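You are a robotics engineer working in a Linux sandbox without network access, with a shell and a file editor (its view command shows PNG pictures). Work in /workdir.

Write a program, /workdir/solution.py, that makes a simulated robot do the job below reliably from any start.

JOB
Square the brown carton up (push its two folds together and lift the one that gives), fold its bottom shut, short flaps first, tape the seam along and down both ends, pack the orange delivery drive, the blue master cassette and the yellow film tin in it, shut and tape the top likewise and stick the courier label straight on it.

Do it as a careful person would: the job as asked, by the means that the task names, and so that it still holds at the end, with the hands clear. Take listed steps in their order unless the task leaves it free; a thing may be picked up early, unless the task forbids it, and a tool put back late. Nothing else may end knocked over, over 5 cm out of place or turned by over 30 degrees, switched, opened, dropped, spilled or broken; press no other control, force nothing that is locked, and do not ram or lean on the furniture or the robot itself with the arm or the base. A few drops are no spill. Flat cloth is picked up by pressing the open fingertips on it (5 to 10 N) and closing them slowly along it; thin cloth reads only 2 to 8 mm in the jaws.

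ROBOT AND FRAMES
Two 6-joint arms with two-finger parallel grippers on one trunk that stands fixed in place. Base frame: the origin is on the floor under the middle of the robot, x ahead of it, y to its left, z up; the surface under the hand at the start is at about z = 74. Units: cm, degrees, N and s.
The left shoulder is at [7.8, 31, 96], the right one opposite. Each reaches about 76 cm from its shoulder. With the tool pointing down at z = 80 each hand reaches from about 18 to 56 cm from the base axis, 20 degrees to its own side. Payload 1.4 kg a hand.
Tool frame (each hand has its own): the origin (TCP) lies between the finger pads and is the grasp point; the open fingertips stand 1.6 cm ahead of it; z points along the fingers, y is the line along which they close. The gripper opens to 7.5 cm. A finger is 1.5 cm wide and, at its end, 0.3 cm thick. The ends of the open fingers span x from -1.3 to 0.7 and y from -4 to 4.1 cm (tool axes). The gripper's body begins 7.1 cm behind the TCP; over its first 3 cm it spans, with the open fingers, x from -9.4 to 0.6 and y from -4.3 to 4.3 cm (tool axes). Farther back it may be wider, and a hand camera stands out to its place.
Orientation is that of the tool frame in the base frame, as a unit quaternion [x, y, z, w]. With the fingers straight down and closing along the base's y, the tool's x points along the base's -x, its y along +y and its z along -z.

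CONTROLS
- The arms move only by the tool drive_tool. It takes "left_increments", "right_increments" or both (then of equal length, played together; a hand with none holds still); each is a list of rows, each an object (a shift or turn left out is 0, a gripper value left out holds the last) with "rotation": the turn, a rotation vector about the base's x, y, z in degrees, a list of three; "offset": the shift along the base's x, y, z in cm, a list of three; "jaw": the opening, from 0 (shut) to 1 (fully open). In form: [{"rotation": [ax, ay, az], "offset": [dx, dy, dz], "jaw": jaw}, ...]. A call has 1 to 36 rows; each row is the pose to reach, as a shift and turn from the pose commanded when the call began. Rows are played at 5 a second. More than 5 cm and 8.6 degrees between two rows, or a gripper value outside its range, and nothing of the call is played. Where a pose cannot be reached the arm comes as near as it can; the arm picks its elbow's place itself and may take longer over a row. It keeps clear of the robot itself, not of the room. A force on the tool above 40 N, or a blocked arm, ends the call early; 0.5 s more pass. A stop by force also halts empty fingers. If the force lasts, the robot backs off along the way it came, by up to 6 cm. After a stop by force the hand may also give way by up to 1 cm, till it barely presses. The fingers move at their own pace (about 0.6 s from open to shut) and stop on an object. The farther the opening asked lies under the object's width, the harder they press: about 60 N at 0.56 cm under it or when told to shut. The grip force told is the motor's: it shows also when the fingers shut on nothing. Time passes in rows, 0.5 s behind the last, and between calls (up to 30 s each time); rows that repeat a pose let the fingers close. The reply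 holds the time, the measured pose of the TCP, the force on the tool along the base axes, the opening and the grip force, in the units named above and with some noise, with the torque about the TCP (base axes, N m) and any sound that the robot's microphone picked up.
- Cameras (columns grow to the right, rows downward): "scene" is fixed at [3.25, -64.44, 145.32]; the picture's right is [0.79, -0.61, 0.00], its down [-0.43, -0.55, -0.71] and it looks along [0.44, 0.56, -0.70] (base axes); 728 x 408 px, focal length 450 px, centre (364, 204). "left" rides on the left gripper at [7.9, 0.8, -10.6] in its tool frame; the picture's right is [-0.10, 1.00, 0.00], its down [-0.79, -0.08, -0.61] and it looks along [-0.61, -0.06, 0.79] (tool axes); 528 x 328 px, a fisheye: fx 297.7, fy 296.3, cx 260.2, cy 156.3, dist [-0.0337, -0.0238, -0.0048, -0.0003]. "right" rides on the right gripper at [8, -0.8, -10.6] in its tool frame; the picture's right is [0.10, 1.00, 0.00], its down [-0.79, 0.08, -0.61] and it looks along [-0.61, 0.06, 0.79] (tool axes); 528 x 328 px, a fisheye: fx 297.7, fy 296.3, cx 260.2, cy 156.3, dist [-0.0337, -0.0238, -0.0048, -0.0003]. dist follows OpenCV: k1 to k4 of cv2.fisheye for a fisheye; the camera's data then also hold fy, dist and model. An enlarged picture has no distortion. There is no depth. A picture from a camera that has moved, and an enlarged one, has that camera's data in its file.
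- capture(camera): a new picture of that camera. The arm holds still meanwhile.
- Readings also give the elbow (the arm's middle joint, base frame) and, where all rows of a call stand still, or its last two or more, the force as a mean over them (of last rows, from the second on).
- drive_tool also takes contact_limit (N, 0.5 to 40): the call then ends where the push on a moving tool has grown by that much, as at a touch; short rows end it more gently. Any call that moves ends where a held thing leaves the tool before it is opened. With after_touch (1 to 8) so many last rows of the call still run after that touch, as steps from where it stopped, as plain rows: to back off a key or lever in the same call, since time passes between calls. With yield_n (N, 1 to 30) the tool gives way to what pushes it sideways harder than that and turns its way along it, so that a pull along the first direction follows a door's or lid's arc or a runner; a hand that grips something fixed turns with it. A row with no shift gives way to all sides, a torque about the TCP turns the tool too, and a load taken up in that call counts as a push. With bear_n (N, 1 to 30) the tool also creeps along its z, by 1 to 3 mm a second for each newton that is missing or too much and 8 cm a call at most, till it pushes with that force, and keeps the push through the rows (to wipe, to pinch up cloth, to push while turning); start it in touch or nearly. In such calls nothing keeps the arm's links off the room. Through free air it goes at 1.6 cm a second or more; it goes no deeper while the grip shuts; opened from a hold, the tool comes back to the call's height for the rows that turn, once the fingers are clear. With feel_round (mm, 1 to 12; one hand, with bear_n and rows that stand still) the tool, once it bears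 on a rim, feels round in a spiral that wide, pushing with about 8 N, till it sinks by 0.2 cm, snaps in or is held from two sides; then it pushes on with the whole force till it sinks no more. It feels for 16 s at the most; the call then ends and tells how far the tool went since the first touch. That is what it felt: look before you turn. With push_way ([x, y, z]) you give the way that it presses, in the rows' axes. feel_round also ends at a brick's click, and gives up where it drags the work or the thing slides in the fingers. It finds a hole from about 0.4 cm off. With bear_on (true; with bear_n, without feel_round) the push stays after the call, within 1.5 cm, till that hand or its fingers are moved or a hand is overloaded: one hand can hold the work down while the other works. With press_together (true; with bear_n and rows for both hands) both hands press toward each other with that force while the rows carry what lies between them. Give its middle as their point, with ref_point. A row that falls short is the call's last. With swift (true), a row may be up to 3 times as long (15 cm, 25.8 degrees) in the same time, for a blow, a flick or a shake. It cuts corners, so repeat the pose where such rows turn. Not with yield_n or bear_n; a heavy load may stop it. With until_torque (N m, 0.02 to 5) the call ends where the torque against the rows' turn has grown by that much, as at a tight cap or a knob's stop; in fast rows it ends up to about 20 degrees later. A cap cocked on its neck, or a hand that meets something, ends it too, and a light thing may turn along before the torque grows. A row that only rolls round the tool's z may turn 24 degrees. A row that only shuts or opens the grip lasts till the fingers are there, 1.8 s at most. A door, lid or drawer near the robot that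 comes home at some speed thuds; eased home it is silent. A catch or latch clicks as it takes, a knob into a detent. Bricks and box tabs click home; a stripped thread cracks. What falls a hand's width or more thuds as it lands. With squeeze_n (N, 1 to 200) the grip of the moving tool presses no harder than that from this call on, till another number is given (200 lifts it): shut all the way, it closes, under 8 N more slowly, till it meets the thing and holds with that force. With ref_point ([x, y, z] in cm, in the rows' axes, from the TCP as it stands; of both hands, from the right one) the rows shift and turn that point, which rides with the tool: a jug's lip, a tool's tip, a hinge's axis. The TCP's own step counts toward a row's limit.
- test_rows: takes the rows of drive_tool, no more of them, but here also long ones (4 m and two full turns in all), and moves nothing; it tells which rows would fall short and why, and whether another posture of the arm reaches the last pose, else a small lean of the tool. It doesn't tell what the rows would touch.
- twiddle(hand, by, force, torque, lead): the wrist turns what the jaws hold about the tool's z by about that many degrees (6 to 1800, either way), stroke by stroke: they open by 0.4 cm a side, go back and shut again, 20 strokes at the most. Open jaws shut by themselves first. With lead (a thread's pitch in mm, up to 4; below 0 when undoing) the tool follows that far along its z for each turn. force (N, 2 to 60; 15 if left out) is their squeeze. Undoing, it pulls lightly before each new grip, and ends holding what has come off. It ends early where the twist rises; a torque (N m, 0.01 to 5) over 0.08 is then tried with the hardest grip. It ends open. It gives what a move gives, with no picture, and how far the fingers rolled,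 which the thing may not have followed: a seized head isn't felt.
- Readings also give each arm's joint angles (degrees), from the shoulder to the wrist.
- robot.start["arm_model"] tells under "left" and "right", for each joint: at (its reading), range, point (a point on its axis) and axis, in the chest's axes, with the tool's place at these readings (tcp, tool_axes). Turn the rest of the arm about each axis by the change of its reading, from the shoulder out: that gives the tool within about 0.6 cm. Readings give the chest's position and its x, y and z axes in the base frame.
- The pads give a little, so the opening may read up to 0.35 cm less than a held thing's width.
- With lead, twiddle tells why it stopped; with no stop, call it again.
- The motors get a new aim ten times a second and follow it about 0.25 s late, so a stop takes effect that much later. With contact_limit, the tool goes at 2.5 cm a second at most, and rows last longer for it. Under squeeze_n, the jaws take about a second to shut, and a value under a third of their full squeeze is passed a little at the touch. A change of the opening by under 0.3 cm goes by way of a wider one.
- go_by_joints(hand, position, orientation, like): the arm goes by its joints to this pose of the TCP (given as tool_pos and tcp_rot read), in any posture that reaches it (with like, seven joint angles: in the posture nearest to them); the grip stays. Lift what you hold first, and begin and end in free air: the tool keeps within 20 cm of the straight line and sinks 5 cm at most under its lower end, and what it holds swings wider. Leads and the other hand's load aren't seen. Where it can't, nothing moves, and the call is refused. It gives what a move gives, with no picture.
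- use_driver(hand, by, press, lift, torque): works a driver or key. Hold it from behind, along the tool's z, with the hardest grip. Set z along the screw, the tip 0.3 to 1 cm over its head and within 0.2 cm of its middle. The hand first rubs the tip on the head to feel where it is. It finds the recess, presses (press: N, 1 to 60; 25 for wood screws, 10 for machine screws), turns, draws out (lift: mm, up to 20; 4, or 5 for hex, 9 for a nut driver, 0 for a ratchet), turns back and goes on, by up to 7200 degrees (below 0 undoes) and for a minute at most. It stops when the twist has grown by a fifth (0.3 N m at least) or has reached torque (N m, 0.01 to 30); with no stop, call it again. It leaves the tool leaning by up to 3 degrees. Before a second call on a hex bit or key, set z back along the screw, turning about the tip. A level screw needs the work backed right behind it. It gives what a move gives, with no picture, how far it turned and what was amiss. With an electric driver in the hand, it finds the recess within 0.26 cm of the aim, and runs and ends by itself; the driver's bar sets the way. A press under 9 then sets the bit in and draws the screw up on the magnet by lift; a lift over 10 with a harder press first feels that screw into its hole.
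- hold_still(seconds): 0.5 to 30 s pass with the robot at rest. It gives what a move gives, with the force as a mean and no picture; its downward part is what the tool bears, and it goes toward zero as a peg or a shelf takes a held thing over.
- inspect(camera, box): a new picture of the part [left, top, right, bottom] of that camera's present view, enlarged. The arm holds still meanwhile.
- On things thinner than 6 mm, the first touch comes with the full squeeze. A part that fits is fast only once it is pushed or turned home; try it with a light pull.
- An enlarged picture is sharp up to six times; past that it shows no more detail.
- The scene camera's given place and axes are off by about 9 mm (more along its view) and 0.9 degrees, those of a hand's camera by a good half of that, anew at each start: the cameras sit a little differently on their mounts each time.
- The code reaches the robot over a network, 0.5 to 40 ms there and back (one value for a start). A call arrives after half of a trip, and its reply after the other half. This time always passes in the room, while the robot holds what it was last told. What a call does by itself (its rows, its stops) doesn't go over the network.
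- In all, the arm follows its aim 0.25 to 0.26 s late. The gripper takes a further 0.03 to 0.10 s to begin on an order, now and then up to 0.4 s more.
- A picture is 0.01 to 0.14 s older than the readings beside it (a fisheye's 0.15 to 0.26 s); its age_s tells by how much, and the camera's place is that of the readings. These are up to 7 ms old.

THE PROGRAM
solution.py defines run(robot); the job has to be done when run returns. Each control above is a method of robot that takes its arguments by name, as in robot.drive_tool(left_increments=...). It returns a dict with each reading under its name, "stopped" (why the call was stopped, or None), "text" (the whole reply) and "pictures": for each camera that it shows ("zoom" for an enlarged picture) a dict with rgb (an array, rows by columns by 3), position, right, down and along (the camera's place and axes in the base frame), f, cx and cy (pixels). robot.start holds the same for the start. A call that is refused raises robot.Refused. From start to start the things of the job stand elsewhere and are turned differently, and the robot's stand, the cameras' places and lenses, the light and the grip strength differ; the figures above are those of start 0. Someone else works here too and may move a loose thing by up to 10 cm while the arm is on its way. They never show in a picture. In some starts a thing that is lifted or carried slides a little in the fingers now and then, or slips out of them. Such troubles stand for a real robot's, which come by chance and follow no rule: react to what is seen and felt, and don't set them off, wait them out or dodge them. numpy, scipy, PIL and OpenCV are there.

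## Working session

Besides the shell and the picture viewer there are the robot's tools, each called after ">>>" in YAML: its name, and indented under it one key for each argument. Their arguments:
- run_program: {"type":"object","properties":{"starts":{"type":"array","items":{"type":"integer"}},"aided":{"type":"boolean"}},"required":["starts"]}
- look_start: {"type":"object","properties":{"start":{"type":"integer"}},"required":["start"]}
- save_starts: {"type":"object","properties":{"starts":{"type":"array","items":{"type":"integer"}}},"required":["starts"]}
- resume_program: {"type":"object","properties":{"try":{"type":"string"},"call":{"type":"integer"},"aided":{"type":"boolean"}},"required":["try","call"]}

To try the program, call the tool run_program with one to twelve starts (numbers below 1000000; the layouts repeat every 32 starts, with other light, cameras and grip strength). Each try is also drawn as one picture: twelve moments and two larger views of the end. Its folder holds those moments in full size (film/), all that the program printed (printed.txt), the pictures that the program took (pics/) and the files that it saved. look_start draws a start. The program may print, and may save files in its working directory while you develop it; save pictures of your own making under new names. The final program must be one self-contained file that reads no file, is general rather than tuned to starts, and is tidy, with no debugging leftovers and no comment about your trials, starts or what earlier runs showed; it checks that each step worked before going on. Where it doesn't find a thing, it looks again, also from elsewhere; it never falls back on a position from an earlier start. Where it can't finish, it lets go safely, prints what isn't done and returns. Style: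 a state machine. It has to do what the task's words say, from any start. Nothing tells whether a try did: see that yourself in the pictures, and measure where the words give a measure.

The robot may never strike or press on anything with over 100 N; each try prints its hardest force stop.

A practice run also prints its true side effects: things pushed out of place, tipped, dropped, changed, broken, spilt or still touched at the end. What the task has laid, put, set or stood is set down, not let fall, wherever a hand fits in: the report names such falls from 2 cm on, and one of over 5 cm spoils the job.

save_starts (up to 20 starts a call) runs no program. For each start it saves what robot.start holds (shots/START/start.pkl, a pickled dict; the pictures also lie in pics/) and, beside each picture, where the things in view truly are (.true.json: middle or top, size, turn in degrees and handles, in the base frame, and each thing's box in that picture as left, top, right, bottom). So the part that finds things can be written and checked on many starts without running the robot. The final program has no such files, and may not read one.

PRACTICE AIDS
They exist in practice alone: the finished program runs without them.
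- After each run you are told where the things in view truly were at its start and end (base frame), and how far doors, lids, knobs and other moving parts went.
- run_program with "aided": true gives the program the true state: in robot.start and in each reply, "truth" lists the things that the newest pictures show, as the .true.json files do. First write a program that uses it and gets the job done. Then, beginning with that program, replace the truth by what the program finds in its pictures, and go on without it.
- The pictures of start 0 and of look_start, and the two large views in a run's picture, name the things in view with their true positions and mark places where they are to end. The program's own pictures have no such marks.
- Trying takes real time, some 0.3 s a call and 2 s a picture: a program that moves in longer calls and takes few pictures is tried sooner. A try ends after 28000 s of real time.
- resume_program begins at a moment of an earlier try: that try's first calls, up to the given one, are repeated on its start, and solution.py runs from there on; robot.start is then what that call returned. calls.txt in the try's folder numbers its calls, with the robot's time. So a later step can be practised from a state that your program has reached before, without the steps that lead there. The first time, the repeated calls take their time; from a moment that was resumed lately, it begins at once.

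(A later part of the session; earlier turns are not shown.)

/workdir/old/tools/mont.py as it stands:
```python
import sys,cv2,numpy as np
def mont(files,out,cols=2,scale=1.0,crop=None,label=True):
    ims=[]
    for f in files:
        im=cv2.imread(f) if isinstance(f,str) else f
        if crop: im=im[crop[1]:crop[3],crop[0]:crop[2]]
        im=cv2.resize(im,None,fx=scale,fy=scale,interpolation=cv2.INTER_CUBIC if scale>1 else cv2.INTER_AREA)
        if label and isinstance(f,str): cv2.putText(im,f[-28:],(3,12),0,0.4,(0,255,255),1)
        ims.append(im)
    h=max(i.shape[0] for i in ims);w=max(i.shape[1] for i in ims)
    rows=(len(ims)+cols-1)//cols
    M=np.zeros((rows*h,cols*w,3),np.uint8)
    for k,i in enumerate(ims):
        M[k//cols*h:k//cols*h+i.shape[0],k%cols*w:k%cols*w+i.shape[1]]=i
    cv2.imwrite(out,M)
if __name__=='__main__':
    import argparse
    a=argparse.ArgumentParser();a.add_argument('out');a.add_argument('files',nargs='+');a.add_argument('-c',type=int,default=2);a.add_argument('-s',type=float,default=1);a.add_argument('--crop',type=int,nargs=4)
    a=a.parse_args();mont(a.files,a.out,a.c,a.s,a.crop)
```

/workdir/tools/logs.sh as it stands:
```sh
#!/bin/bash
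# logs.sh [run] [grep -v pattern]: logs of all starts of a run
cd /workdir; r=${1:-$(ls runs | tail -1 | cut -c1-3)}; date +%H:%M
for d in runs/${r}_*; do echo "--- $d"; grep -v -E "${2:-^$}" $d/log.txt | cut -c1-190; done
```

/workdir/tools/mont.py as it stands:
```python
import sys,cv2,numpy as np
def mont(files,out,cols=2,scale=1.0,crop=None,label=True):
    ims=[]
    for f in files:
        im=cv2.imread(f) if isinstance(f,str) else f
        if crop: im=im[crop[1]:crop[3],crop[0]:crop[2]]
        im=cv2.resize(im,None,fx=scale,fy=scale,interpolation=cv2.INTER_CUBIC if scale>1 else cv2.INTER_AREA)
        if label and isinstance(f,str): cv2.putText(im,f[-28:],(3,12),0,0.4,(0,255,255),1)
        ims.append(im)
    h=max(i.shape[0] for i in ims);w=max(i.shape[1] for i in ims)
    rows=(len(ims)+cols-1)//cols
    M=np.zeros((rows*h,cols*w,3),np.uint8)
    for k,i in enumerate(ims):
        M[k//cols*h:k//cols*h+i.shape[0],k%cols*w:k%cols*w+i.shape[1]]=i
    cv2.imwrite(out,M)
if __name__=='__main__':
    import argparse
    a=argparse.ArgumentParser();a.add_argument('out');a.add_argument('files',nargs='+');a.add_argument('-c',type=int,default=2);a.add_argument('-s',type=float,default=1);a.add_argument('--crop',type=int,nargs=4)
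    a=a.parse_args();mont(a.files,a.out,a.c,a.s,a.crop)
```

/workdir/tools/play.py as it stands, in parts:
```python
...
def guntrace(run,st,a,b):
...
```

```bash
cd /workdir && tools/logs.sh
```

```text
08:51
--- runs/067_start2
#397 t562 == long_flaps L[-5.9,0.5,-0.3] F1,-0,-23 w3.6| R[0.3,-9.6,6.2] F-0,-4,3 w0.0|  box 41.7,-2.5,79.0 y-116 r0 p0 th87 bot 90/90/90?/90 top 90/93/90/89
#407 t577 == take_gun L[-5.9,0.5,-0.3] F1,-0,-23 w3.6|  true 38.6,-40.8,1.8 a91|  box 41.7,-2.5,79.0 y-116 r0 p0 th87 bot 89/89/90?/90 top 90/93/90/89
  #413 sight shift 0.3 roller 8.8,0.0,2.8
#413 t587    L[-5.9,0.5,-0.3] F1,-0,-23 w3.6| R[8.8,0.3,2.9] F-0.2,-0.6,0.7 w2.2|  true 8.6,0.2,2.3 a7|  box 41.7,-2.5,79.0 y-116 r0 p0 th87 bot 89?/89?/90?/90? top 90?/93/90/89
  #418 heard: snap, rip
  #421 on the far end xx..x
  #431 along the seam .x.x
  #440 along the seam xxxxxxx
  #453 heard: snap, rip
  #457 heard: snap
  #458 on the near end x.x.xx.
#459 t642 == tape L[1.0,5.1,3.8] F-0,1,1 w0.0| R[-15.9,0.7,-3.9] F-0.9,-1.5,1.6 w2.2|  true -16.1,0.9,-4.7 a32|  box 41.7,-2.6,79.0 y-116 r0 p0 th87 bot 89?/89?/90?/90? top 90?/92/90/90
  #460 LACK 14 lay_gun_down right
#473 t669 == lay_gun_down L[-12.6,3.6,9.4] F-0,0,-0 w7.5| R[-6.9,-13.8,6.7] F0,-0,0 w7.5|  box 41.7,-2.6,79.0 y-116 r0 p0 th87 bot 89?/89?/90?/90? top 90?/92/90/90
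#480 t682 == take_label L[0.7,10.2,3.9] F0,0,-0 w0.0| R[-7.0,-13.8,6.7] F0,-0,1 w7.5|  box 41.7,-2.6,79.0 y-116 r0 p0 th87 bot 89?/89?/90?/90? top 90?/92/90/90
#482 t687 stick L[-3.0,-0.1,1.8] F-0,-0,0 w0.0| R[-7.0,-13.8,6.7] F0,-0,0 w7.5|  box 41.7,-2.6,79.0 y-116 r0 p0 th87 bot 89?/89?/90?/90? top 90?/92/90/90
#484 t690 stick L[-2.9,-0.0,1.7] F-0,-0,-0 w0.0| R[4.0,-0.2,0.8] F1,2,-10 w0.0|  box 41.7,-2.6,79.0 y-116 r0 p0 th87 bot 89?/89?/90?/90? top 90?/92/90/90
#485 t692 stick L[-3.0,-0.1,1.8] F-0,0,-0 w1.1| R[4.2,-0.3,0.8] F1,2,-10 w0.0|  box 41.7,-2.6,79.0 y-116 r0 p0 th87 bot 89?/89?/90?/90? top 90?/92/90/90
#486 t694 stick L[-9.7,-0.1,5.1] F-1,1,0 w1.1| R[4.2,-0.3,0.8] F1,2,-10 w0.0|  box 41.7,-2.6,79.0 y-116 r0 p0 th87 bot 89?/89?/90?/90? top 90?/92/90/90
#488 t702 stick R[-3.1,-0.1,4.9] F-0,-0,1 w0.0|  box 41.7,-2.6,79.0 y-116 r0 p0 th87 bot 89?/89?/90?/90? top 90?/92/90/90
#495 t707 == stick_label L[-12.8,3.5,9.3] F-0,0,0 w7.5| R[-6.6,-14.1,7.0] F-0,0,-1 w7.5|  box 41.7,-2.6,79.0 y-116 r0 p0 th87 bot 89?/89?/90?/90? top 90?/92/90/90
#513 t730 == tidy  box 41.6,-2.6,79.0 y-116 r-0 p-0 th87 bot 89?/89?/90/90? top 89/92/90/90
cpu 11
```

```bash
cd /workdir && cat > tmp/t3.py <<'E'
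import sys; sys.path.insert(0,'tools')
from play import *
guntrace(67,2,415,431); guntrace(67,2,440,458)
E
python3 tmp/t3.py | cut -d' ' -f1-5,13- | paste - - ; python3 tools/mont.py tmp/a.png runs/067_start2/my/{492_left,493_right,514_scene}.png runs/067_start2/film/11*.png -c 2 -s 1.2
```

```text
#415 read 14.7,0.9,-5.6 true 13.8,0.5,-5.6 	#416 read 12.2,0.6,-5.2 true 11.7,0.1,-5.3 
#417 read 11.4,0.5,-5.4 true 11.7,0.2,-5.3 rip	#418 read 11.3,0.7,-4.8 true 11.7,0.2,-4.7 snap, rip
#419 read 11.3,0.7,-3.7 true 11.4,0.3,-3.6 	#420 read 11.3,0.6,-2.6 true 11.6,0.4,-2.5 
#421 read 11.3,0.7,-1.8 true 11.6,0.4,-1.7 rip	#422 read 11.9,0.8,-0.8 true 11.6,0.4,-0.9 
#423 read 12.1,0.7,-0.2 true 11.6,0.4,-0.2 	#424 read 11.9,0.6,1.5 true 11.4,0.2,1.4 
#425 read 9.8,0.8,1.7 true 9.3,0.4,1.8 	#426 read 9.8,0.7,1.2 true 9.2,0.4,1.2 rip
#427 read 9.7,0.6,1.0 true 9.1,0.5,1.2 	#428 read 9.4,0.7,1.0 true 9.0,0.4,1.3 
#429 read 8.7,0.7,1.0 true 8.2,0.6,1.2 rip	#430 read 6.3,0.6,1.0 true 6.0,0.4,1.2 
#431 read 5.6,0.7,1.1 true 5.3,0.6,1.2 rip	#440 read -8.1,0.5,1.1 true -8.2,0.5,1.1 rip
#441 read -8.1,0.5,1.1 true -8.2,0.4,1.1 	#442 read -9.4,0.5,1.3 true -9.6,0.5,1.3 
#443 read -11.9,0.8,1.6 true -12.1,0.8,1.5 	#444 read -12.3,0.9,-0.8 true -12.4,0.9,-0.8 
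#445 read -12.4,0.8,-1.3 true -12.6,0.9,-1.4 	#446 read -11.2,0.4,-1.6 true -11.8,0.6,-1.9 rip
#447 read -10.9,0.3,-1.4 true -11.8,0.4,-1.9 	#448 read -12.0,1.0,-1.2 true -12.4,1.1,-1.5 
#449 read -12.0,0.7,-2.5 true -12.4,0.8,-2.9 	#450 read -11.1,0.4,-2.9 true -11.7,0.6,-3.1 rip
#451 read -10.9,0.3,-2.8 true -11.7,0.6,-3.1 	#452 read -10.9,0.4,-3.7 true -11.7,0.6,-4.0 rip
#453 read -10.9,0.5,-5.1 true -11.8,0.7,-5.5 snap, rip	#454 read -11.0,0.5,-5.8 true -11.7,0.9,-6.1 
#455 read -11.1,0.5,-6.3 true -11.8,0.5,-6.8 	#456 read -10.9,0.3,-6.0 true -11.8,0.3,-6.4 
#457 read -11.0,0.4,-5.6 true -11.9,0.4,-6.0 snap	#458 read -15.3,1.0,-4.3 true -16.0,0.9,-4.7 
```

View /workdir/tmp/a.png

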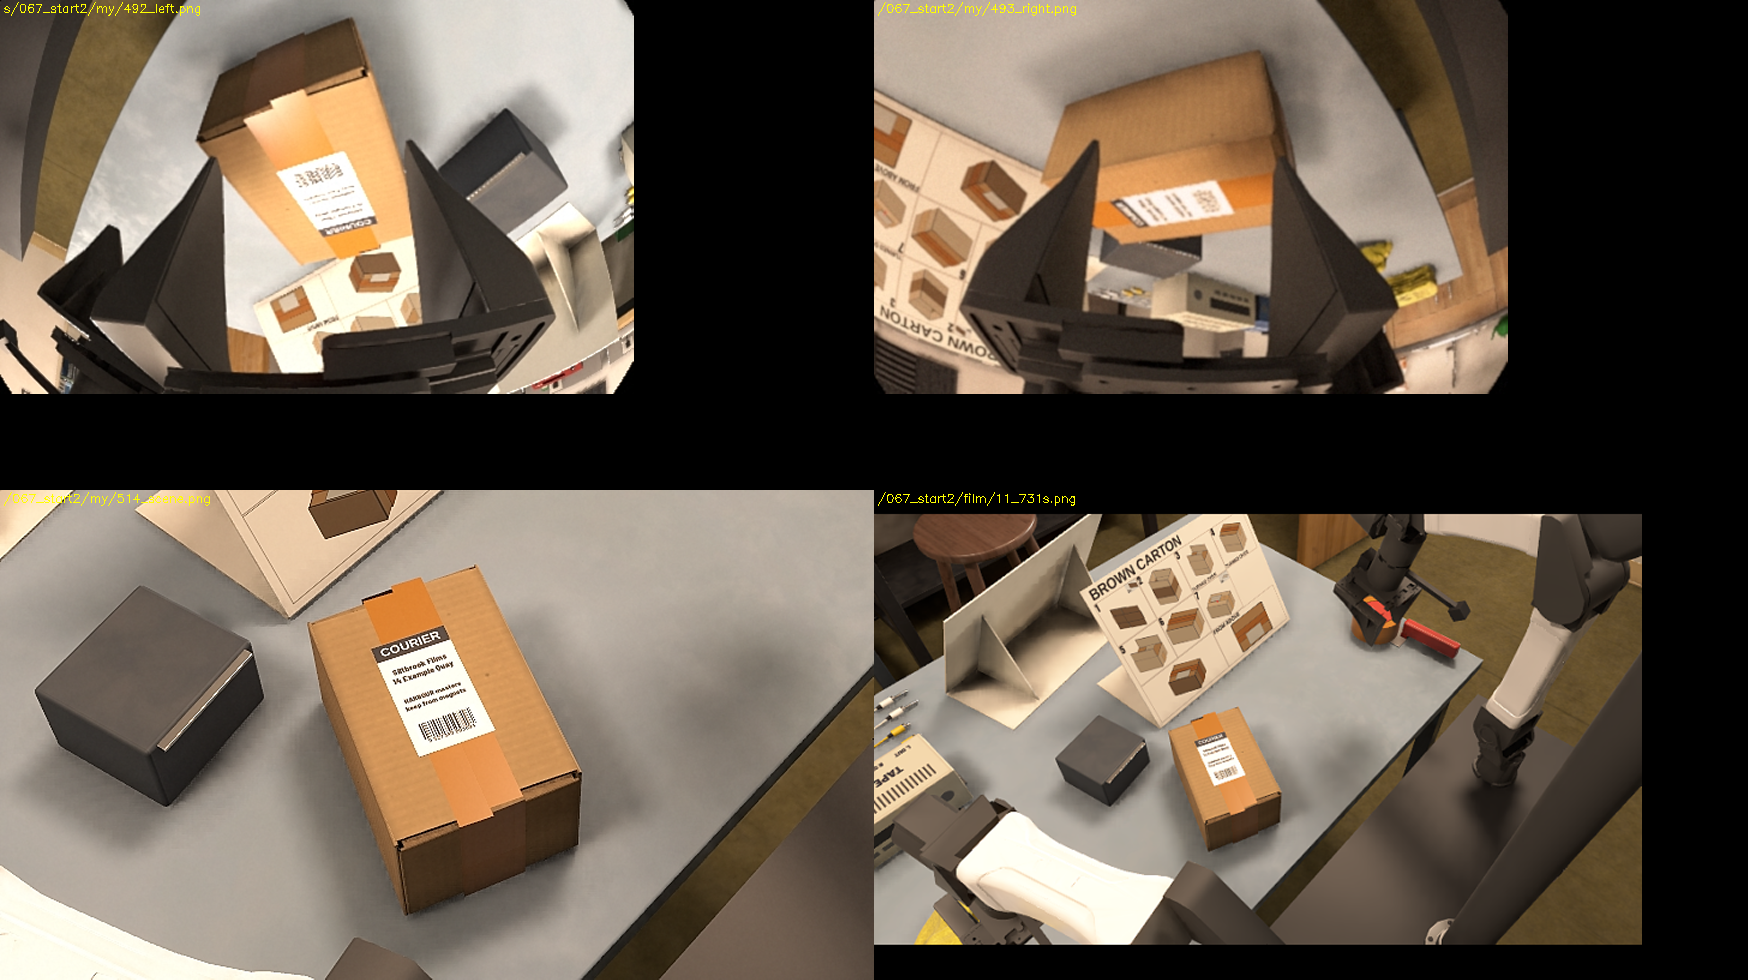

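```bash
cd /workdir && ls && wc -l src/* && cat src/a_core.py src/b_things.py src/c_pilot.py
```

```text
exp
log.txt
old
pics
runs
shots
solution.py
src
start0
tmp
tools
   269 src/a_core.py
   140 src/b_things.py
   162 src/c_pilot.py
   207 src/d_camera.py
   216 src/e_eyes.py
   748 src/f_job.py
   195 src/z_dev.py
  1937 total
import collections
import itertools
import math

import cv2
import numpy as np
from scipy.spatial import ConvexHull
from scipy.spatial.transform import Rotation

# ---------------------------------------------------------------- geometry

X, Y, Z = np.eye(3)
NOTHING = np.zeros(3)
DOWN = np.diag([-1.0, 1.0, -1.0])
TIP = np.array([-0.3, 0.0, 1.6])  # the end of the shut fingers, in the tool frame
SIDE = {"left": 1, "right": -1}
HANDS = tuple(SIDE)
OTHER = {"left": "right", "right": "left"}
TABLE = 74.0
OPENING = 7.5


class Trouble(Exception):
    """A step did not do what it was meant to do."""


def vec(*values):
    return np.array(values, float)


def unit(v):
    return np.asarray(v, float) / np.linalg.norm(v)


def spoke(degrees):
    """The level unit vector with that heading: cosine, sine, 0."""
    return vec(math.cos(math.radians(degrees)), math.sin(math.radians(degrees)), 0)


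def heading(v):
    return math.degrees(math.atan2(v[1], v[0]))


def wrap(degrees, period=360.0):
    return (degrees + period / 2) % period - period / 2


def from_rotvec(degrees):
    return cv2.Rodrigues(np.radians(np.asarray(degrees, float)))[0]


def to_rotvec(matrix):
    return Rotation.from_matrix(matrix).as_rotvec(degrees=True)


def turn(axis, degrees):
    return from_rotvec(axis * degrees)


class Pose:
    """A rigid frame: origin p and axes R (as columns). As a tool's pose it may carry a force that a tool point exerts."""

    def __init__(self, p=NOTHING, R=np.eye(3), force=NOTHING, point=NOTHING):
        self.p, self.R, self.force, self.point = np.array(p, float), np.array(R, float), np.array(force, float), point

    def __matmul__(self, other):
        if isinstance(other, Pose):
            return Pose(self.p + self.R @ other.p, self.R @ other.R, self.R @ other.force, other.point)
        return np.asarray(other, float) @ self.R.T + self.p

    def inv(self):
        return Pose(-self.R.T @ self.p, self.R.T)

    def shifted(self, offset):
        return Pose(self.p + offset, self.R)

    def toward(self, other, share):
        spin = from_rotvec(share * to_rotvec(other.R @ self.R.T))
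        return Pose(self.p + share * (other.p - self.p), spin @ self.R, self.force + share * (other.force - self.force),
                    other.point if other.force.any() else self.point)

    def gap(self, other):
        """Distance and angle to another pose."""
        return vec(np.linalg.norm(other.p - self.p), np.linalg.norm(to_rotvec(other.R @ self.R.T)))


def placing(point, at, axes, force=NOTHING):
    """The pose with these axes whose own `point` lies at `at` and exerts `force` there."""
    return Pose(np.asarray(at, float) - axes @ point, axes, force, point)


def level(x, y, yaw, height=0.0):
    """A frame on the table, or that high over it."""
    return Pose((x, y, TABLE + height), turn(Z, yaw))


def finger(hand, at, pitch=0.0, tilt=0.0, force=NOTHING, yaw=0.0, roll=0.0):
    """The pose with the fingertips at `at`: pitched to point ahead, and tilted out to the hand's own side."""
    axes = turn(Z, yaw) @ turn(Y, -pitch) @ turn(X, -SIDE[hand] * tilt) @ turn(Z, -SIDE[hand] * roll) @ DOWN
    return placing(TIP, at, axes, force)


# ---------------------------------------------------------------- arms

class ArmModel:
    """Kinematics of one arm in the base frame."""

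    USED = [0, 1, 3, 4, 5, 6]
    STIFFNESS = np.radians([8000.0, 8000.0, 8000.0, 1000.0, 1000.0, 1000.0])  # N cm per degree
    SHOULDER, UPPER, FORE, CUFF, WRIST = (2.0, 0.0, 4.09), 26.4, (24.5, 6.0), 7.4, (-4.39, 0.0, -16.62)

    def __init__(self, model, chest):
        self.at = np.array(model["at"], float)[self.USED]
        self.low, self.high = np.array(model["range"], float)[self.USED].T
        self.high[3] -= 6.0  # the wrist meets the forearm before its stop
        self.points = chest @ np.array(model["point"], float)[self.USED]
        self.axes = np.array([chest.R @ unit(model["axis"][k]) for k in self.USED])
        axes = Rotation.from_matrix(np.array(model["tool_axes"]).T).as_matrix()
        self.tool = chest @ Pose(model["tcp"], axes)
        self.bias = np.zeros(6)  # true joint angles less their readings
        self.seat = Pose()  # takes the arm from where it is said to stand to where it does

    def chain(self, joints):
        """Tool pose, and each joint's point and axis."""
        R, p = self.seat.R, self.seat.p
        points, axes = np.empty((6, 3)), np.empty((6, 3))
        for k, angle in enumerate(np.radians(joints - self.at)):
            points[k], axes[k] = R @ self.points[k] + p, R @ self.axes[k]
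            R = R @ cv2.Rodrigues(self.axes[k] * angle)[0]
            p = points[k] - R @ self.points[k]
        return Pose(p, R) @ self.tool, points, axes

    def posture(self, goal):
        """Joint angles for a pose in closed form, whatever the joints' ranges."""
        goal = self.seat.inv() @ goal
        wrist, base = goal @ self.WRIST, self.points[0]
        swing = heading(wrist - base)
        plane = turn(Z, swing)
        x, _, z = (plane.T @ goal.R).T
        pitch = heading((z[0], -z[2]))
        level = turn(Y, pitch) @ -Z
        roll = heading((level @ x, np.cross(level, x) @ z))
        out, _, up = plane.T @ (wrist - base) - self.SHOULDER - self.CUFF * turn(Y, pitch) @ X
        upper, fore = self.UPPER, math.hypot(*self.FORE)
        bend = math.acos(np.clip((out ** 2 + up ** 2 - upper ** 2 - fore ** 2) / (2 * upper * fore), -1, 0.995))
        lift = heading((up, out)) - heading((upper + fore * math.cos(bend), fore * math.sin(bend)))
        elbow = math.degrees(bend) + heading(self.FORE)
        side, lean = np.sign(self.axes[0, 2]), math.degrees(math.asin(np.clip(z[1], -1, 1)))
        return vec(side * swing, lift, elbow, pitch - lift - elbow + 90, 90 - side * lean, side * roll)

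    def solve(self, goal, margin=3.0):
        """Joint angles for a pose, place before turn, and the degrees (1 mm as one) that they miss it by."""
        low, high = self.low + self.bias + margin, self.high + self.bias - margin
        joints = np.clip(self.posture(goal), low, high)
        for _ in range(30):
            pose, points, axes = self.chain(joints)
            spin = cv2.Rodrigues(goal.R @ pose.R.T)[0].ravel()
            error = np.concatenate([goal.p - pose.p, 3.0 * spin])
            J = np.vstack([np.cross(axes, pose.p - points).T, 3.0 * axes.T])
            push = J.T @ error
            for _ in range(2):
                step = np.degrees(np.linalg.solve(J.T @ J + (0.05 + error @ error) * np.eye(6), push))
                held = ((joints <= low) & (step < 0)) | ((joints >= high) & (step > 0))
                if not held.any():
                    break
                J[:, held], push[held] = 0.0, 0.0
            if np.abs(step).max() < 0.02:
                break
            joints = np.clip(joints + step * min(1.0, 25.0 / np.abs(step).max()), low, high)
        return joints, 10 * np.linalg.norm(error[:3]) + math.degrees(np.linalg.norm(spin))

    def room(self, joints):
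        """Degrees left to the nearest joint limit."""
        return min((joints - self.bias - self.low).min(), (self.high + self.bias - joints).min())

    def give(self, joints, point):
        """How far each joint gives way, in degrees for each newton on a tool point."""
        pose, points, axes = self.chain(joints)
        return np.cross(axes, pose @ point - points) / self.STIFFNESS[:, None]


class Arms:
    """Both arms. A step, {hand: Pose}, tells where the tools are to be; the orders allow for the soft joints."""

    def __init__(self, robot):
        self.robot, self.reading = robot, robot.start
        chest = Pose(robot.start["chest position"], np.array(robot.start["chest axes"]).T)
        self.model = {hand: ArmModel(robot.start["arm_model"][hand], chest) for hand in HANDS}
        self.load = {hand: (0.0, NOTHING) for hand in HANDS}  # weight carried, and where in the tool
        self.aim, self.sent, self.heard = {}, {}, []
        for hand in HANDS:
            self.take_as_read(hand)

    def take_as_read(self, hand):
        self.aim[hand], self.sent[hand] = self.pose(hand), self.read_pose(hand)

    def read_pose(self, hand):
        return Pose(self.reading[hand + "_tool_pos"], Rotation.from_quat(self.reading[hand + "_tcp_rot"]).as_matrix())

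    def rest(self):
        self.reading = self.robot.hold_still(seconds=0.5)

    def joints(self, hand):
        return np.array(self.reading[hand + "_joint angles"], float)[ArmModel.USED] + self.model[hand].bias

    def pose(self, hand):
        return self.model[hand].chain(self.joints(hand))[0]

    def tip(self, hand):
        return self.pose(hand) @ TIP

    def width(self, hand):
        return self.reading[hand + "_width"]

    def strained(self, hand, joints, pose):
        """The joint angles to order so that the arm rests at `joints` with its load and the pose's force."""
        model, (weight, centre) = self.model[hand], self.load[hand]
        pushes = ((pose.force, pose.point), (weight * Z, centre))
        return joints + sum(model.give(joints, point) @ force for force, point in pushes if force.any())

    def order(self, hand, pose):
        model = self.model[hand]
        joints = self.strained(hand, model.solve(pose, 4.0)[0], pose)
        if model.room(joints) < 3.0:
            joints = model.solve(model.chain(joints)[0])[0]
        return model.seat.inv() @ model.chain(joints - model.bias)[0]

    def push(self, hand, point=TIP):
        """The force that a tool point exerts, from how far the joints have given way."""
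        model, joints = self.model[hand], self.joints(hand)
        ordered = model.solve(model.seat @ self.sent[hand], -10.0)[0] + model.bias
        return np.linalg.lstsq(model.give(joints, point), ordered - self.strained(hand, joints, Pose()), rcond=None)[0]

    def move(self, *steps, speed=15.0, spin=38.0, jaws=None, dwell=0, **options):
        """Go straight through the steps at cm/s and degrees/s; `jaws` gives openings in cm."""
        jaws = jaws or {}
        path = [{hand: self.aim[hand] for hand in HANDS if any(hand in step for step in (jaws, *steps))}]
        clock = [0.0]
        for step in steps or [{}]:
            pairs = [(path[-1][hand], pose) for hand, pose in step.items()]
            times = [max(*a.gap(b) / (speed, spin), np.linalg.norm(a.force - b.force) / (3 * speed)) for a, b in pairs]
            clock.append(clock[-1] + max(times + [1e-3]))
            path.append({**path[-1], **step})
        rows = [{hand: self.sent[hand] for hand in path[0]}]
        for moment in np.linspace(0, clock[-1], math.ceil(5 * clock[-1]) + 1)[1:]:
            leg, share = divmod(np.interp(moment, clock, np.arange(len(clock))) - 1e-9, 1)
            before, after, last = path[int(leg)], path[int(leg) + 1], rows[-1]
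            row = {hand: self.order(hand, before[hand].toward(after[hand], share)) for hand in last}
            parts = int(np.max([last[hand].gap(row[hand]) / (4.9, 8.4) for hand in last])) + 1
            rows += [{hand: last[hand].toward(row[hand], (k + 1) / parts) for hand in last} for k in range(parts)]
        rows = rows[1:] + rows[-1:] * dwell
        for chunk in np.array_split(rows, math.ceil(len(rows) / 36)):
            self.play(chunk, jaws, options)
        self.aim.update(path[-1])

    def play(self, rows, jaws, options):
        call = {}
        for hand in rows[0]:
            begin = self.sent[hand]
            jaw = {"jaw": float(jaws[hand] / OPENING)} if hand in jaws else {}
            call[hand + "_increments"] = [{"offset": (row[hand].p - begin.p).tolist(),
                                           "rotation": to_rotvec(row[hand].R @ begin.R.T).tolist(), **jaw} for row in rows]
        self.reading = self.robot.drive_tool(**call, **options)
        self.heard.append(str(self.reading.get("heard", "")))
        self.sent.update(rows[-1])
        if self.reading["stopped"] or "out of reach" in self.reading["text"]:
            for hand in HANDS:
                self.take_as_read(hand)
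            raise Trouble(self.reading["stopped"] or "a pose was out of reach")
# ---------------------------------------------------------------- things

CORNERS = np.array(list(itertools.product((-1.0, 1.0), repeat=3)))


def block(centre, *halves):
    """Corners of a block, from its centre and three half edges."""
    return centre + CORNERS @ np.array(halves, float)


def slab(xs, ys, zs):
    return np.array(list(itertools.product(xs, ys, zs)), float)


def drum(x, y, radius, zs):
    return np.array([vec(x, y, z) + radius * spoke(angle) for z in zs for angle in range(0, 360, 15)])


class Thing:
    """A thing on the table, made of convex parts. Its values are x, y, yaw and whatever else shapes it.

    `patches` tells which parts show which colour; a later patch covers an earlier one.
    """

    YAWS = range(0, 180, 6)

    def __init__(self, name, parts, patches):
        self.name, self.own_parts, self.patches, self.values = name, parts, patches, None

    @property
    def frame(self):
        return level(*self.values[:3])

    def parts(self, values=None):
        frame = self.frame if values is None else level(*values)
        return [frame @ part for part in self.own_parts]

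    def variants(self):
        """What the values after x, y and yaw may be."""
        return [self.values[3:]]

    def bounds(self, values=None):
        """The middle and the radius of a ball round the thing."""
        corners = np.vstack(self.parts(values))
        middle = (corners.min(0) + corners.max(0)) / 2
        return middle, np.linalg.norm(corners - middle, axis=1).max()


class Item(Thing):
    """A thing to pack. It lies in the carton `place` cm from the middle and `layer` cm over the floor."""

    def __init__(self, name, colour, size, sticker, place, layer=0.0):
        self.length, self.width, self.height = size
        self.colour, self.place, self.layer, self.round = colour, place, layer, self.length == self.width
        self.radius = self.width / 2 if self.round else math.hypot(self.length, self.width) / 2
        body = drum(0, 0, self.radius, (0, self.height)) if self.round else block(self.height / 2 * Z, *np.diag(size) / 2)
        super().__init__(name, [body, block(self.height * Z, *np.diag([*sticker, 0.05]) / 2)], {colour: [0], "pale": [1]})


class Gun(Thing):
    """The tape gun, lying on its side: the origin is under the middle of the roll and the handle points along -x."""

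    YAWS = range(-180, 180, 6)
    ROLLER, GRIP, MIDDLE, WEIGHT = vec(10.7, -5.85, 2.9), vec(-9.7, -2.55, 2.9), vec(-1.9, -0.85, 2.9), 4.7
    SLIDING_HOLD = Pose(GRIP, turn(Y, -30) @ DOWN)
    TAPING_HOLD = Pose(GRIP, turn(Y, -30) @ turn(Z, 180) @ DOWN)

    def __init__(self):
        roll, hub, roller = drum(0, 0, 5.15, (0.5, 5.3)), drum(0, 0, 3.65, (5.3, 5.5)), drum(*self.ROLLER[:2], 1.25, (0.4, 5.4))
        handle = slab((-18.75, -6.7), (-3.55, -1.55), (1.3, 4.5))
        super().__init__("tape gun", [roll, hub, handle, roller], {"orange": [0], "red": [2, 1]})


class Feeder(Thing):
    """The label feeder: the origin is under the middle of the label, which juts out along -x."""

    YAWS = range(-66, 67, 6)

    def __init__(self):
        body, label = slab((-1.9, 9.2), (-5.7, 5.7), (0, 7.3)), slab((-5, 3.6), (-2.8, 2.8), (7.4, 7.5))
        super().__init__("label feeder", [body, label, slab((-5, 0), (-2.8, 2.8), (0, 7.4))], {"dark": [0], "pale": [1]})


class Carton(Thing):
    """The carton. Its values are x, y, the heading of the long walls and the angle between neighbouring walls.

    `lying`, it rests on a long wall, whose middle x and y give. Standing, it rests on open flaps or (`floored`) on
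    its shut bottom. `upper` holds the angles of the upper short and long flaps, from 0 (open) to 90 (shut).
    """

    LENGTH, WIDTH, CARD, FLAP, SHORT_HINGE, LONG_HINGE = 20.0, 13.0, 0.35, 6.65, 4.45, 4.8
    FLAT, AJAR, SLANTED = 2.0, 14.0, 48.0  # between the walls: as it comes, once the creases have given, and sprung back from square

    def __init__(self):
        super().__init__("carton", [], {"card": range(9)})
        self.lying, self.floored, self.upper = True, False, (0, 0)

    @property
    def waist(self):
        """Height of the standing walls' middle over the table."""
        return self.LONG_HINGE + (0.3 if self.floored else self.FLAP)

    @property
    def lid(self):
        """Height of the shut long flaps over the table."""
        return self.waist + self.LONG_HINGE + self.CARD / 2

    def variants(self):
        return [[self.FLAT], [self.SLANTED / 2], [self.SLANTED]] if self.lying else super().variants()

    def parts(self, values=None):
        x, y, yaw, corner = self.values if values is None else values
        across = spoke(180 - corner)
        short, long = across * self.WIDTH / 2, X * self.LENGTH / 2
        frame = (level(x, y, yaw, self.CARD) @ Pose(R=turn(X, 90)) @ Pose(short) if self.lying
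                 else level(x, y, yaw, self.waist))
        walls = ((long, short, np.cross(across, Z), self.SHORT_HINGE), (short, long, Y, self.LONG_HINGE))
        skin = self.CARD * max(across[1], 0.3)
        plates = [block(NOTHING, long + skin * X, short + skin * across, Z * self.LONG_HINGE)]
        for ((middle, half, normal, hinge), upper), side in itertools.product(zip(walls, self.upper), (1, -1)):
            out = side * normal
            centre = side * middle + out * self.CARD / 2
            for end, angle in ((Z, upper), (-Z, 90 * self.floored)):
                c, s, _ = spoke(angle)
                leaf = (c * end - s * out) * self.FLAP / 2
                plates.append(block(centre + end * hinge + leaf, half - 0.3 * unit(half), leaf,
                                    (c * out + s * end) * self.CARD / 2))
        return list(frame @ np.array(plates))


class Solids:
    """Convex parts to keep away from."""

    def __init__(self, parts):
        planes = [np.unique(ConvexHull(part).equations.round(3), axis=0) for part in parts] or [[(0, 0, 0, 99.0)]]
        self.firsts = np.cumsum([0] + [len(some) for some in planes[:-1]])
        self.planes = np.vstack(planes)

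    def distance(self, points):
        return np.maximum.reduceat(points @ self.planes[:, :3].T + self.planes[:, 3], self.firsts, axis=-1).min(-1)
# ---------------------------------------------------------------- finding poses and ways that keep clear

class Pilot:
    """Rates poses by the room that they leave, picks among plans, and takes the hands through free air."""

    AMPLE = 1.5
    ELBOW = 38.0  # with the elbow bent less than this, the force reading is wild
    # Balls that fill a hand, in the tool frame: x, y, z, radius, and the share of the opening that adds to y.
    HAND = np.array([(x, side * y, z, radius, side * share)
                     for x, y, z, radius, share in ((-0.3, 0.1, 1.1, 0.6, 0.5), (-1.0, 0.2, -1.2, 1.2, 0.5),
                                                    (-2.0, 0.4, -4.2, 1.8, 0.5), (-8.3, 0.6, -7.0, 1.7, 0.5),
                                                    (-1.0, 2.8, -8.7, 1.8, 0), (-7.8, 2.8, -8.7, 1.8, 0))
                     for side in (1, -1)]
                    + [(-4.4, 0, -12.5, 3.5, 0), (3.5, 0, -12.2, 1.2, 0), (8.7, 0, -11.6, 2.5, 0)])
    FINGERS = 6  # so many of the balls are the fingers' ends

    def __init__(self, arms, things):
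        self.arms, self.things = arms, things
        self.cargo = {hand: np.empty((0, 4)) for hand in HANDS}  # balls round what a hand carries

    def solids(self, *spared):
        return Solids([part for thing in self.things if thing not in spared and thing.values is not None
                       for part in thing.parts()])

    def balls(self, hand, joints, opening, laden=True):
        """Centres and radii of balls round a hand, its cargo, upper arm, wrist and forearm."""
        pose, points, axes = self.arms.model[hand].chain(joints)
        own = np.vstack([self.HAND[:, :4] + np.outer(self.HAND[:, 4], (0, opening, 0, 0))] + [self.cargo[hand]] * laden)
        elbow = points[2] + 6 * unit(np.cross(points[3] - points[2], axes[2]))
        wrist = points[4] + np.outer((-3.5, 2.0), SIDE[hand] * axes[4])
        centres = np.vstack([pose @ own[:, :3], np.linspace(points[1], points[2], 5)[2:], wrist, np.linspace(points[3], elbow, 4)])
        return centres, np.r_[own[:, 3], 4.5, 4.5, 6.0, 4.0, 4.5, 6.0, 4.0, 4.0, 5.0]

    def margin(self, step, avoid=None, touched=None, opening=0.0):
        """The least room in cm at a step, to joint limits (at five degrees a cm), the robot, the table and solids.

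        Only the fingers may come near the `touched` solids.
        """
        rooms, shapes = [], []
        for hand, pose in step.items():
            model = self.arms.model[hand]
            joints = model.posture(pose)
            centres, radii = self.balls(hand, joints, opening)
            short = np.linalg.norm(centres[:2].mean(0) - pose @ self.HAND[:2, :3].mean(0))
            rooms.append((centres[:, 2] - radii)[self.FINGERS:len(self.HAND)].min() - TABLE + 1.0)
            if avoid:
                rooms.append((avoid.distance(centres) - radii).min())
            if touched:
                rooms.append((touched.distance(centres) - radii)[self.FINGERS:len(self.HAND)].min() + 1.0)
            ordered = self.arms.strained(hand, joints, pose)
            if pose.force.any():
                centres = self.balls(hand, ordered, opening)[0]
            shapes.append((centres, radii))
            trunk = np.linalg.norm(np.maximum(centres[:, ::2] - (14.2, 84.5), 0), axis=1)
            shoulder = np.linalg.norm(np.maximum(centres - model.points[0], (-99, -99, 4)) - 4 * Z, axis=1) - 5
            rooms += [(np.minimum(trunk, shoulder) - radii).min() - 1.5,
                      min(model.room(joints) - 3, model.room(ordered) - 3, min(joints[2], ordered[2]) - self.ELBOW) / 5 - short]
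        if len(shapes) == 2:
            rooms.append(self.apart(*shapes))
        return min(rooms)

    @staticmethod
    def apart(first, second):
        distances = np.linalg.norm(first[0][:, None] - second[0], axis=-1)
        return (distances - 1.2 * (first[1][:, None] + second[1])).min()

    def choose(self, plan, avoid=None, touched=None, opening=0.0, **ranges):
        """The values, early in their ranges, with which plan(**values) gives steps with ample room; and that room."""
        best = (-math.inf, None, None)
        for ranks in sorted(itertools.product(*(range(len(values)) for values in ranges.values())), key=sum):
            cost, room = 0.08 * sum(ranks), self.AMPLE
            if room - cost <= best[0]:
                break
            choice = {name: values[rank] for (name, values), rank in zip(ranges.items(), ranks)}
            for step in plan(**choice):
                room = min(room, self.margin(step, avoid, touched, opening))
                if room - cost <= best[0]:
                    break
            else:
                best = (room - cost, choice, room)
        return best[1:]

    def steps(self, plan, *rooms, **ranges):
        """The steps of the plan with the values that choose() picks."""
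        return plan(**self.choose(plan, *rooms, **ranges)[0])

    def pair(self, plan, *rooms, **ranges):
        """Steps for both hands together, each with the values that suit it."""
        left, right = (self.steps(plan, *rooms, hand=[hand], **ranges) for hand in HANDS)
        return [{**a, **b} for a, b in zip(left, right)]

    def way(self, hand, places, goal, opening):
        """Poses from a hand's place to the goal that keep clear of the things and the other arm; and the room lacking."""
        arms, model, other = self.arms, self.arms.model[hand], OTHER[hand]
        begin, avoid = places[hand].shifted(NOTHING), self.solids()
        beside = self.balls(other, arms.model[other].solve(places[other])[0], arms.width(other))

        def room(pose):
            return min(self.margin({hand: pose}, avoid, opening=opening),
                       self.apart(self.balls(hand, model.posture(pose), opening), beside))

        def ladder(pose):
            rungs = np.array([model.solve(pose.shifted(3 * k * Z), 6.0 if k else 3.0)[0] for k in range(10)])
            rungs[1:, 2] = np.maximum(rungs[1:, 2], self.ELBOW + 8)
            return rungs

        ends = [(pose.p, room(pose) - 0.3) for pose in (begin, goal)]
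        ups, downs, rise = ladder(begin), ladder(goal), round((goal.p[2] - begin.p[2]) / 3)
        routes = []
        for up, down in {(0, 0), (1, 1), (3, 0), (0, 3), *((k + max(rise, 0), k + max(-rise, 0)) for k in (0, 1, 2, 4, 6))}:
            first, last = ups[:up + 1], downs[:down + 1][::-1]
            for shoulder, elbow in ((0, 0), (-15, 0), (-25, 22)):
                middle = (first[-1] + last[0]) / 2 + (0, shoulder, elbow, 0, 0, 0)
                routes.append(np.vstack([first, middle, last]))
        best = (math.inf, None, None)
        for knots in sorted(routes, key=lambda knots: np.abs(np.diff(knots, axis=0)).max(1).sum()):
            legs = np.abs(np.diff(knots, axis=0)).max(1)
            cost, poses = 0.01 * legs.sum(), []
            for joints in np.vstack([np.linspace(a, b, int(leg / 5) + 2)[1:] for a, b, leg in zip(knots, knots[1:], legs)]):
                if cost >= best[0]:
                    break
                poses.append(model.chain(joints)[0])
                wanted = min(2.0, *(least + 0.3 * np.linalg.norm(poses[-1].p - end) for end, least in ends))
                cost += max(0.0, wanted - room(poses[-1])) ** 2
            if cost < best[0]:
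                best = (cost, poses[:-1] + [goal], cost - 0.01 * legs.sum())
        return best[1], best[2] + max(0.0, -self.apart(self.balls(hand, downs[0], opening), beside)) ** 2

    def go(self, step, jaws=None, speed=22.0):
        """Take the hands to a step through free air, one after the other; an idle hand makes way if it has to."""
        arms, jaws = self.arms, jaws or {}
        orders = [list(order) for order in itertools.permutations(step.items())]
        orders += [[(other, self.parked(other)), *order] for order in orders for other in [OTHER[order[0][0]]]
                   if not arms.aim[other].force.any() and not len(self.cargo[other])]
        best = (math.inf, None)
        for order in orders:
            places, legs, lack = dict(arms.aim), [], 0.0
            for hand, goal in order:
                if hand in jaws or (places[hand].gap(goal) > (0.1, 0.5)).any():
                    poses, lacking = self.way(hand, places, goal, max(arms.width(hand), jaws.get(hand, 0)))
                    places[hand], lack = goal, lack + lacking
                    legs.append((hand, poses))
            best = min(best, (lack, legs), key=lambda option: option[0])
            if lack < 0.5:
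                break
        for hand, poses in best[1]:
            arms.move(*({hand: pose} for pose in poses), speed=speed, spin=41, jaws={hand: jaws[hand]} if hand in jaws else {})

    @staticmethod
    def parked(hand):
        return finger(hand, (34, 36 * SIDE[hand], 95), 15)

    def park(self, *hands):
        self.go({hand: self.parked(hand) for hand in hands or HANDS})

    def outward(self, hand, point):
        """The heading from a hand's shoulder to a point."""
        return heading(point - self.arms.model[hand].points[0])

    def reach(self, hand, points):
        """The level distance from a hand's shoulder to points."""
        return np.linalg.norm((points - self.arms.model[hand].points[0])[..., :2], axis=-1)
```

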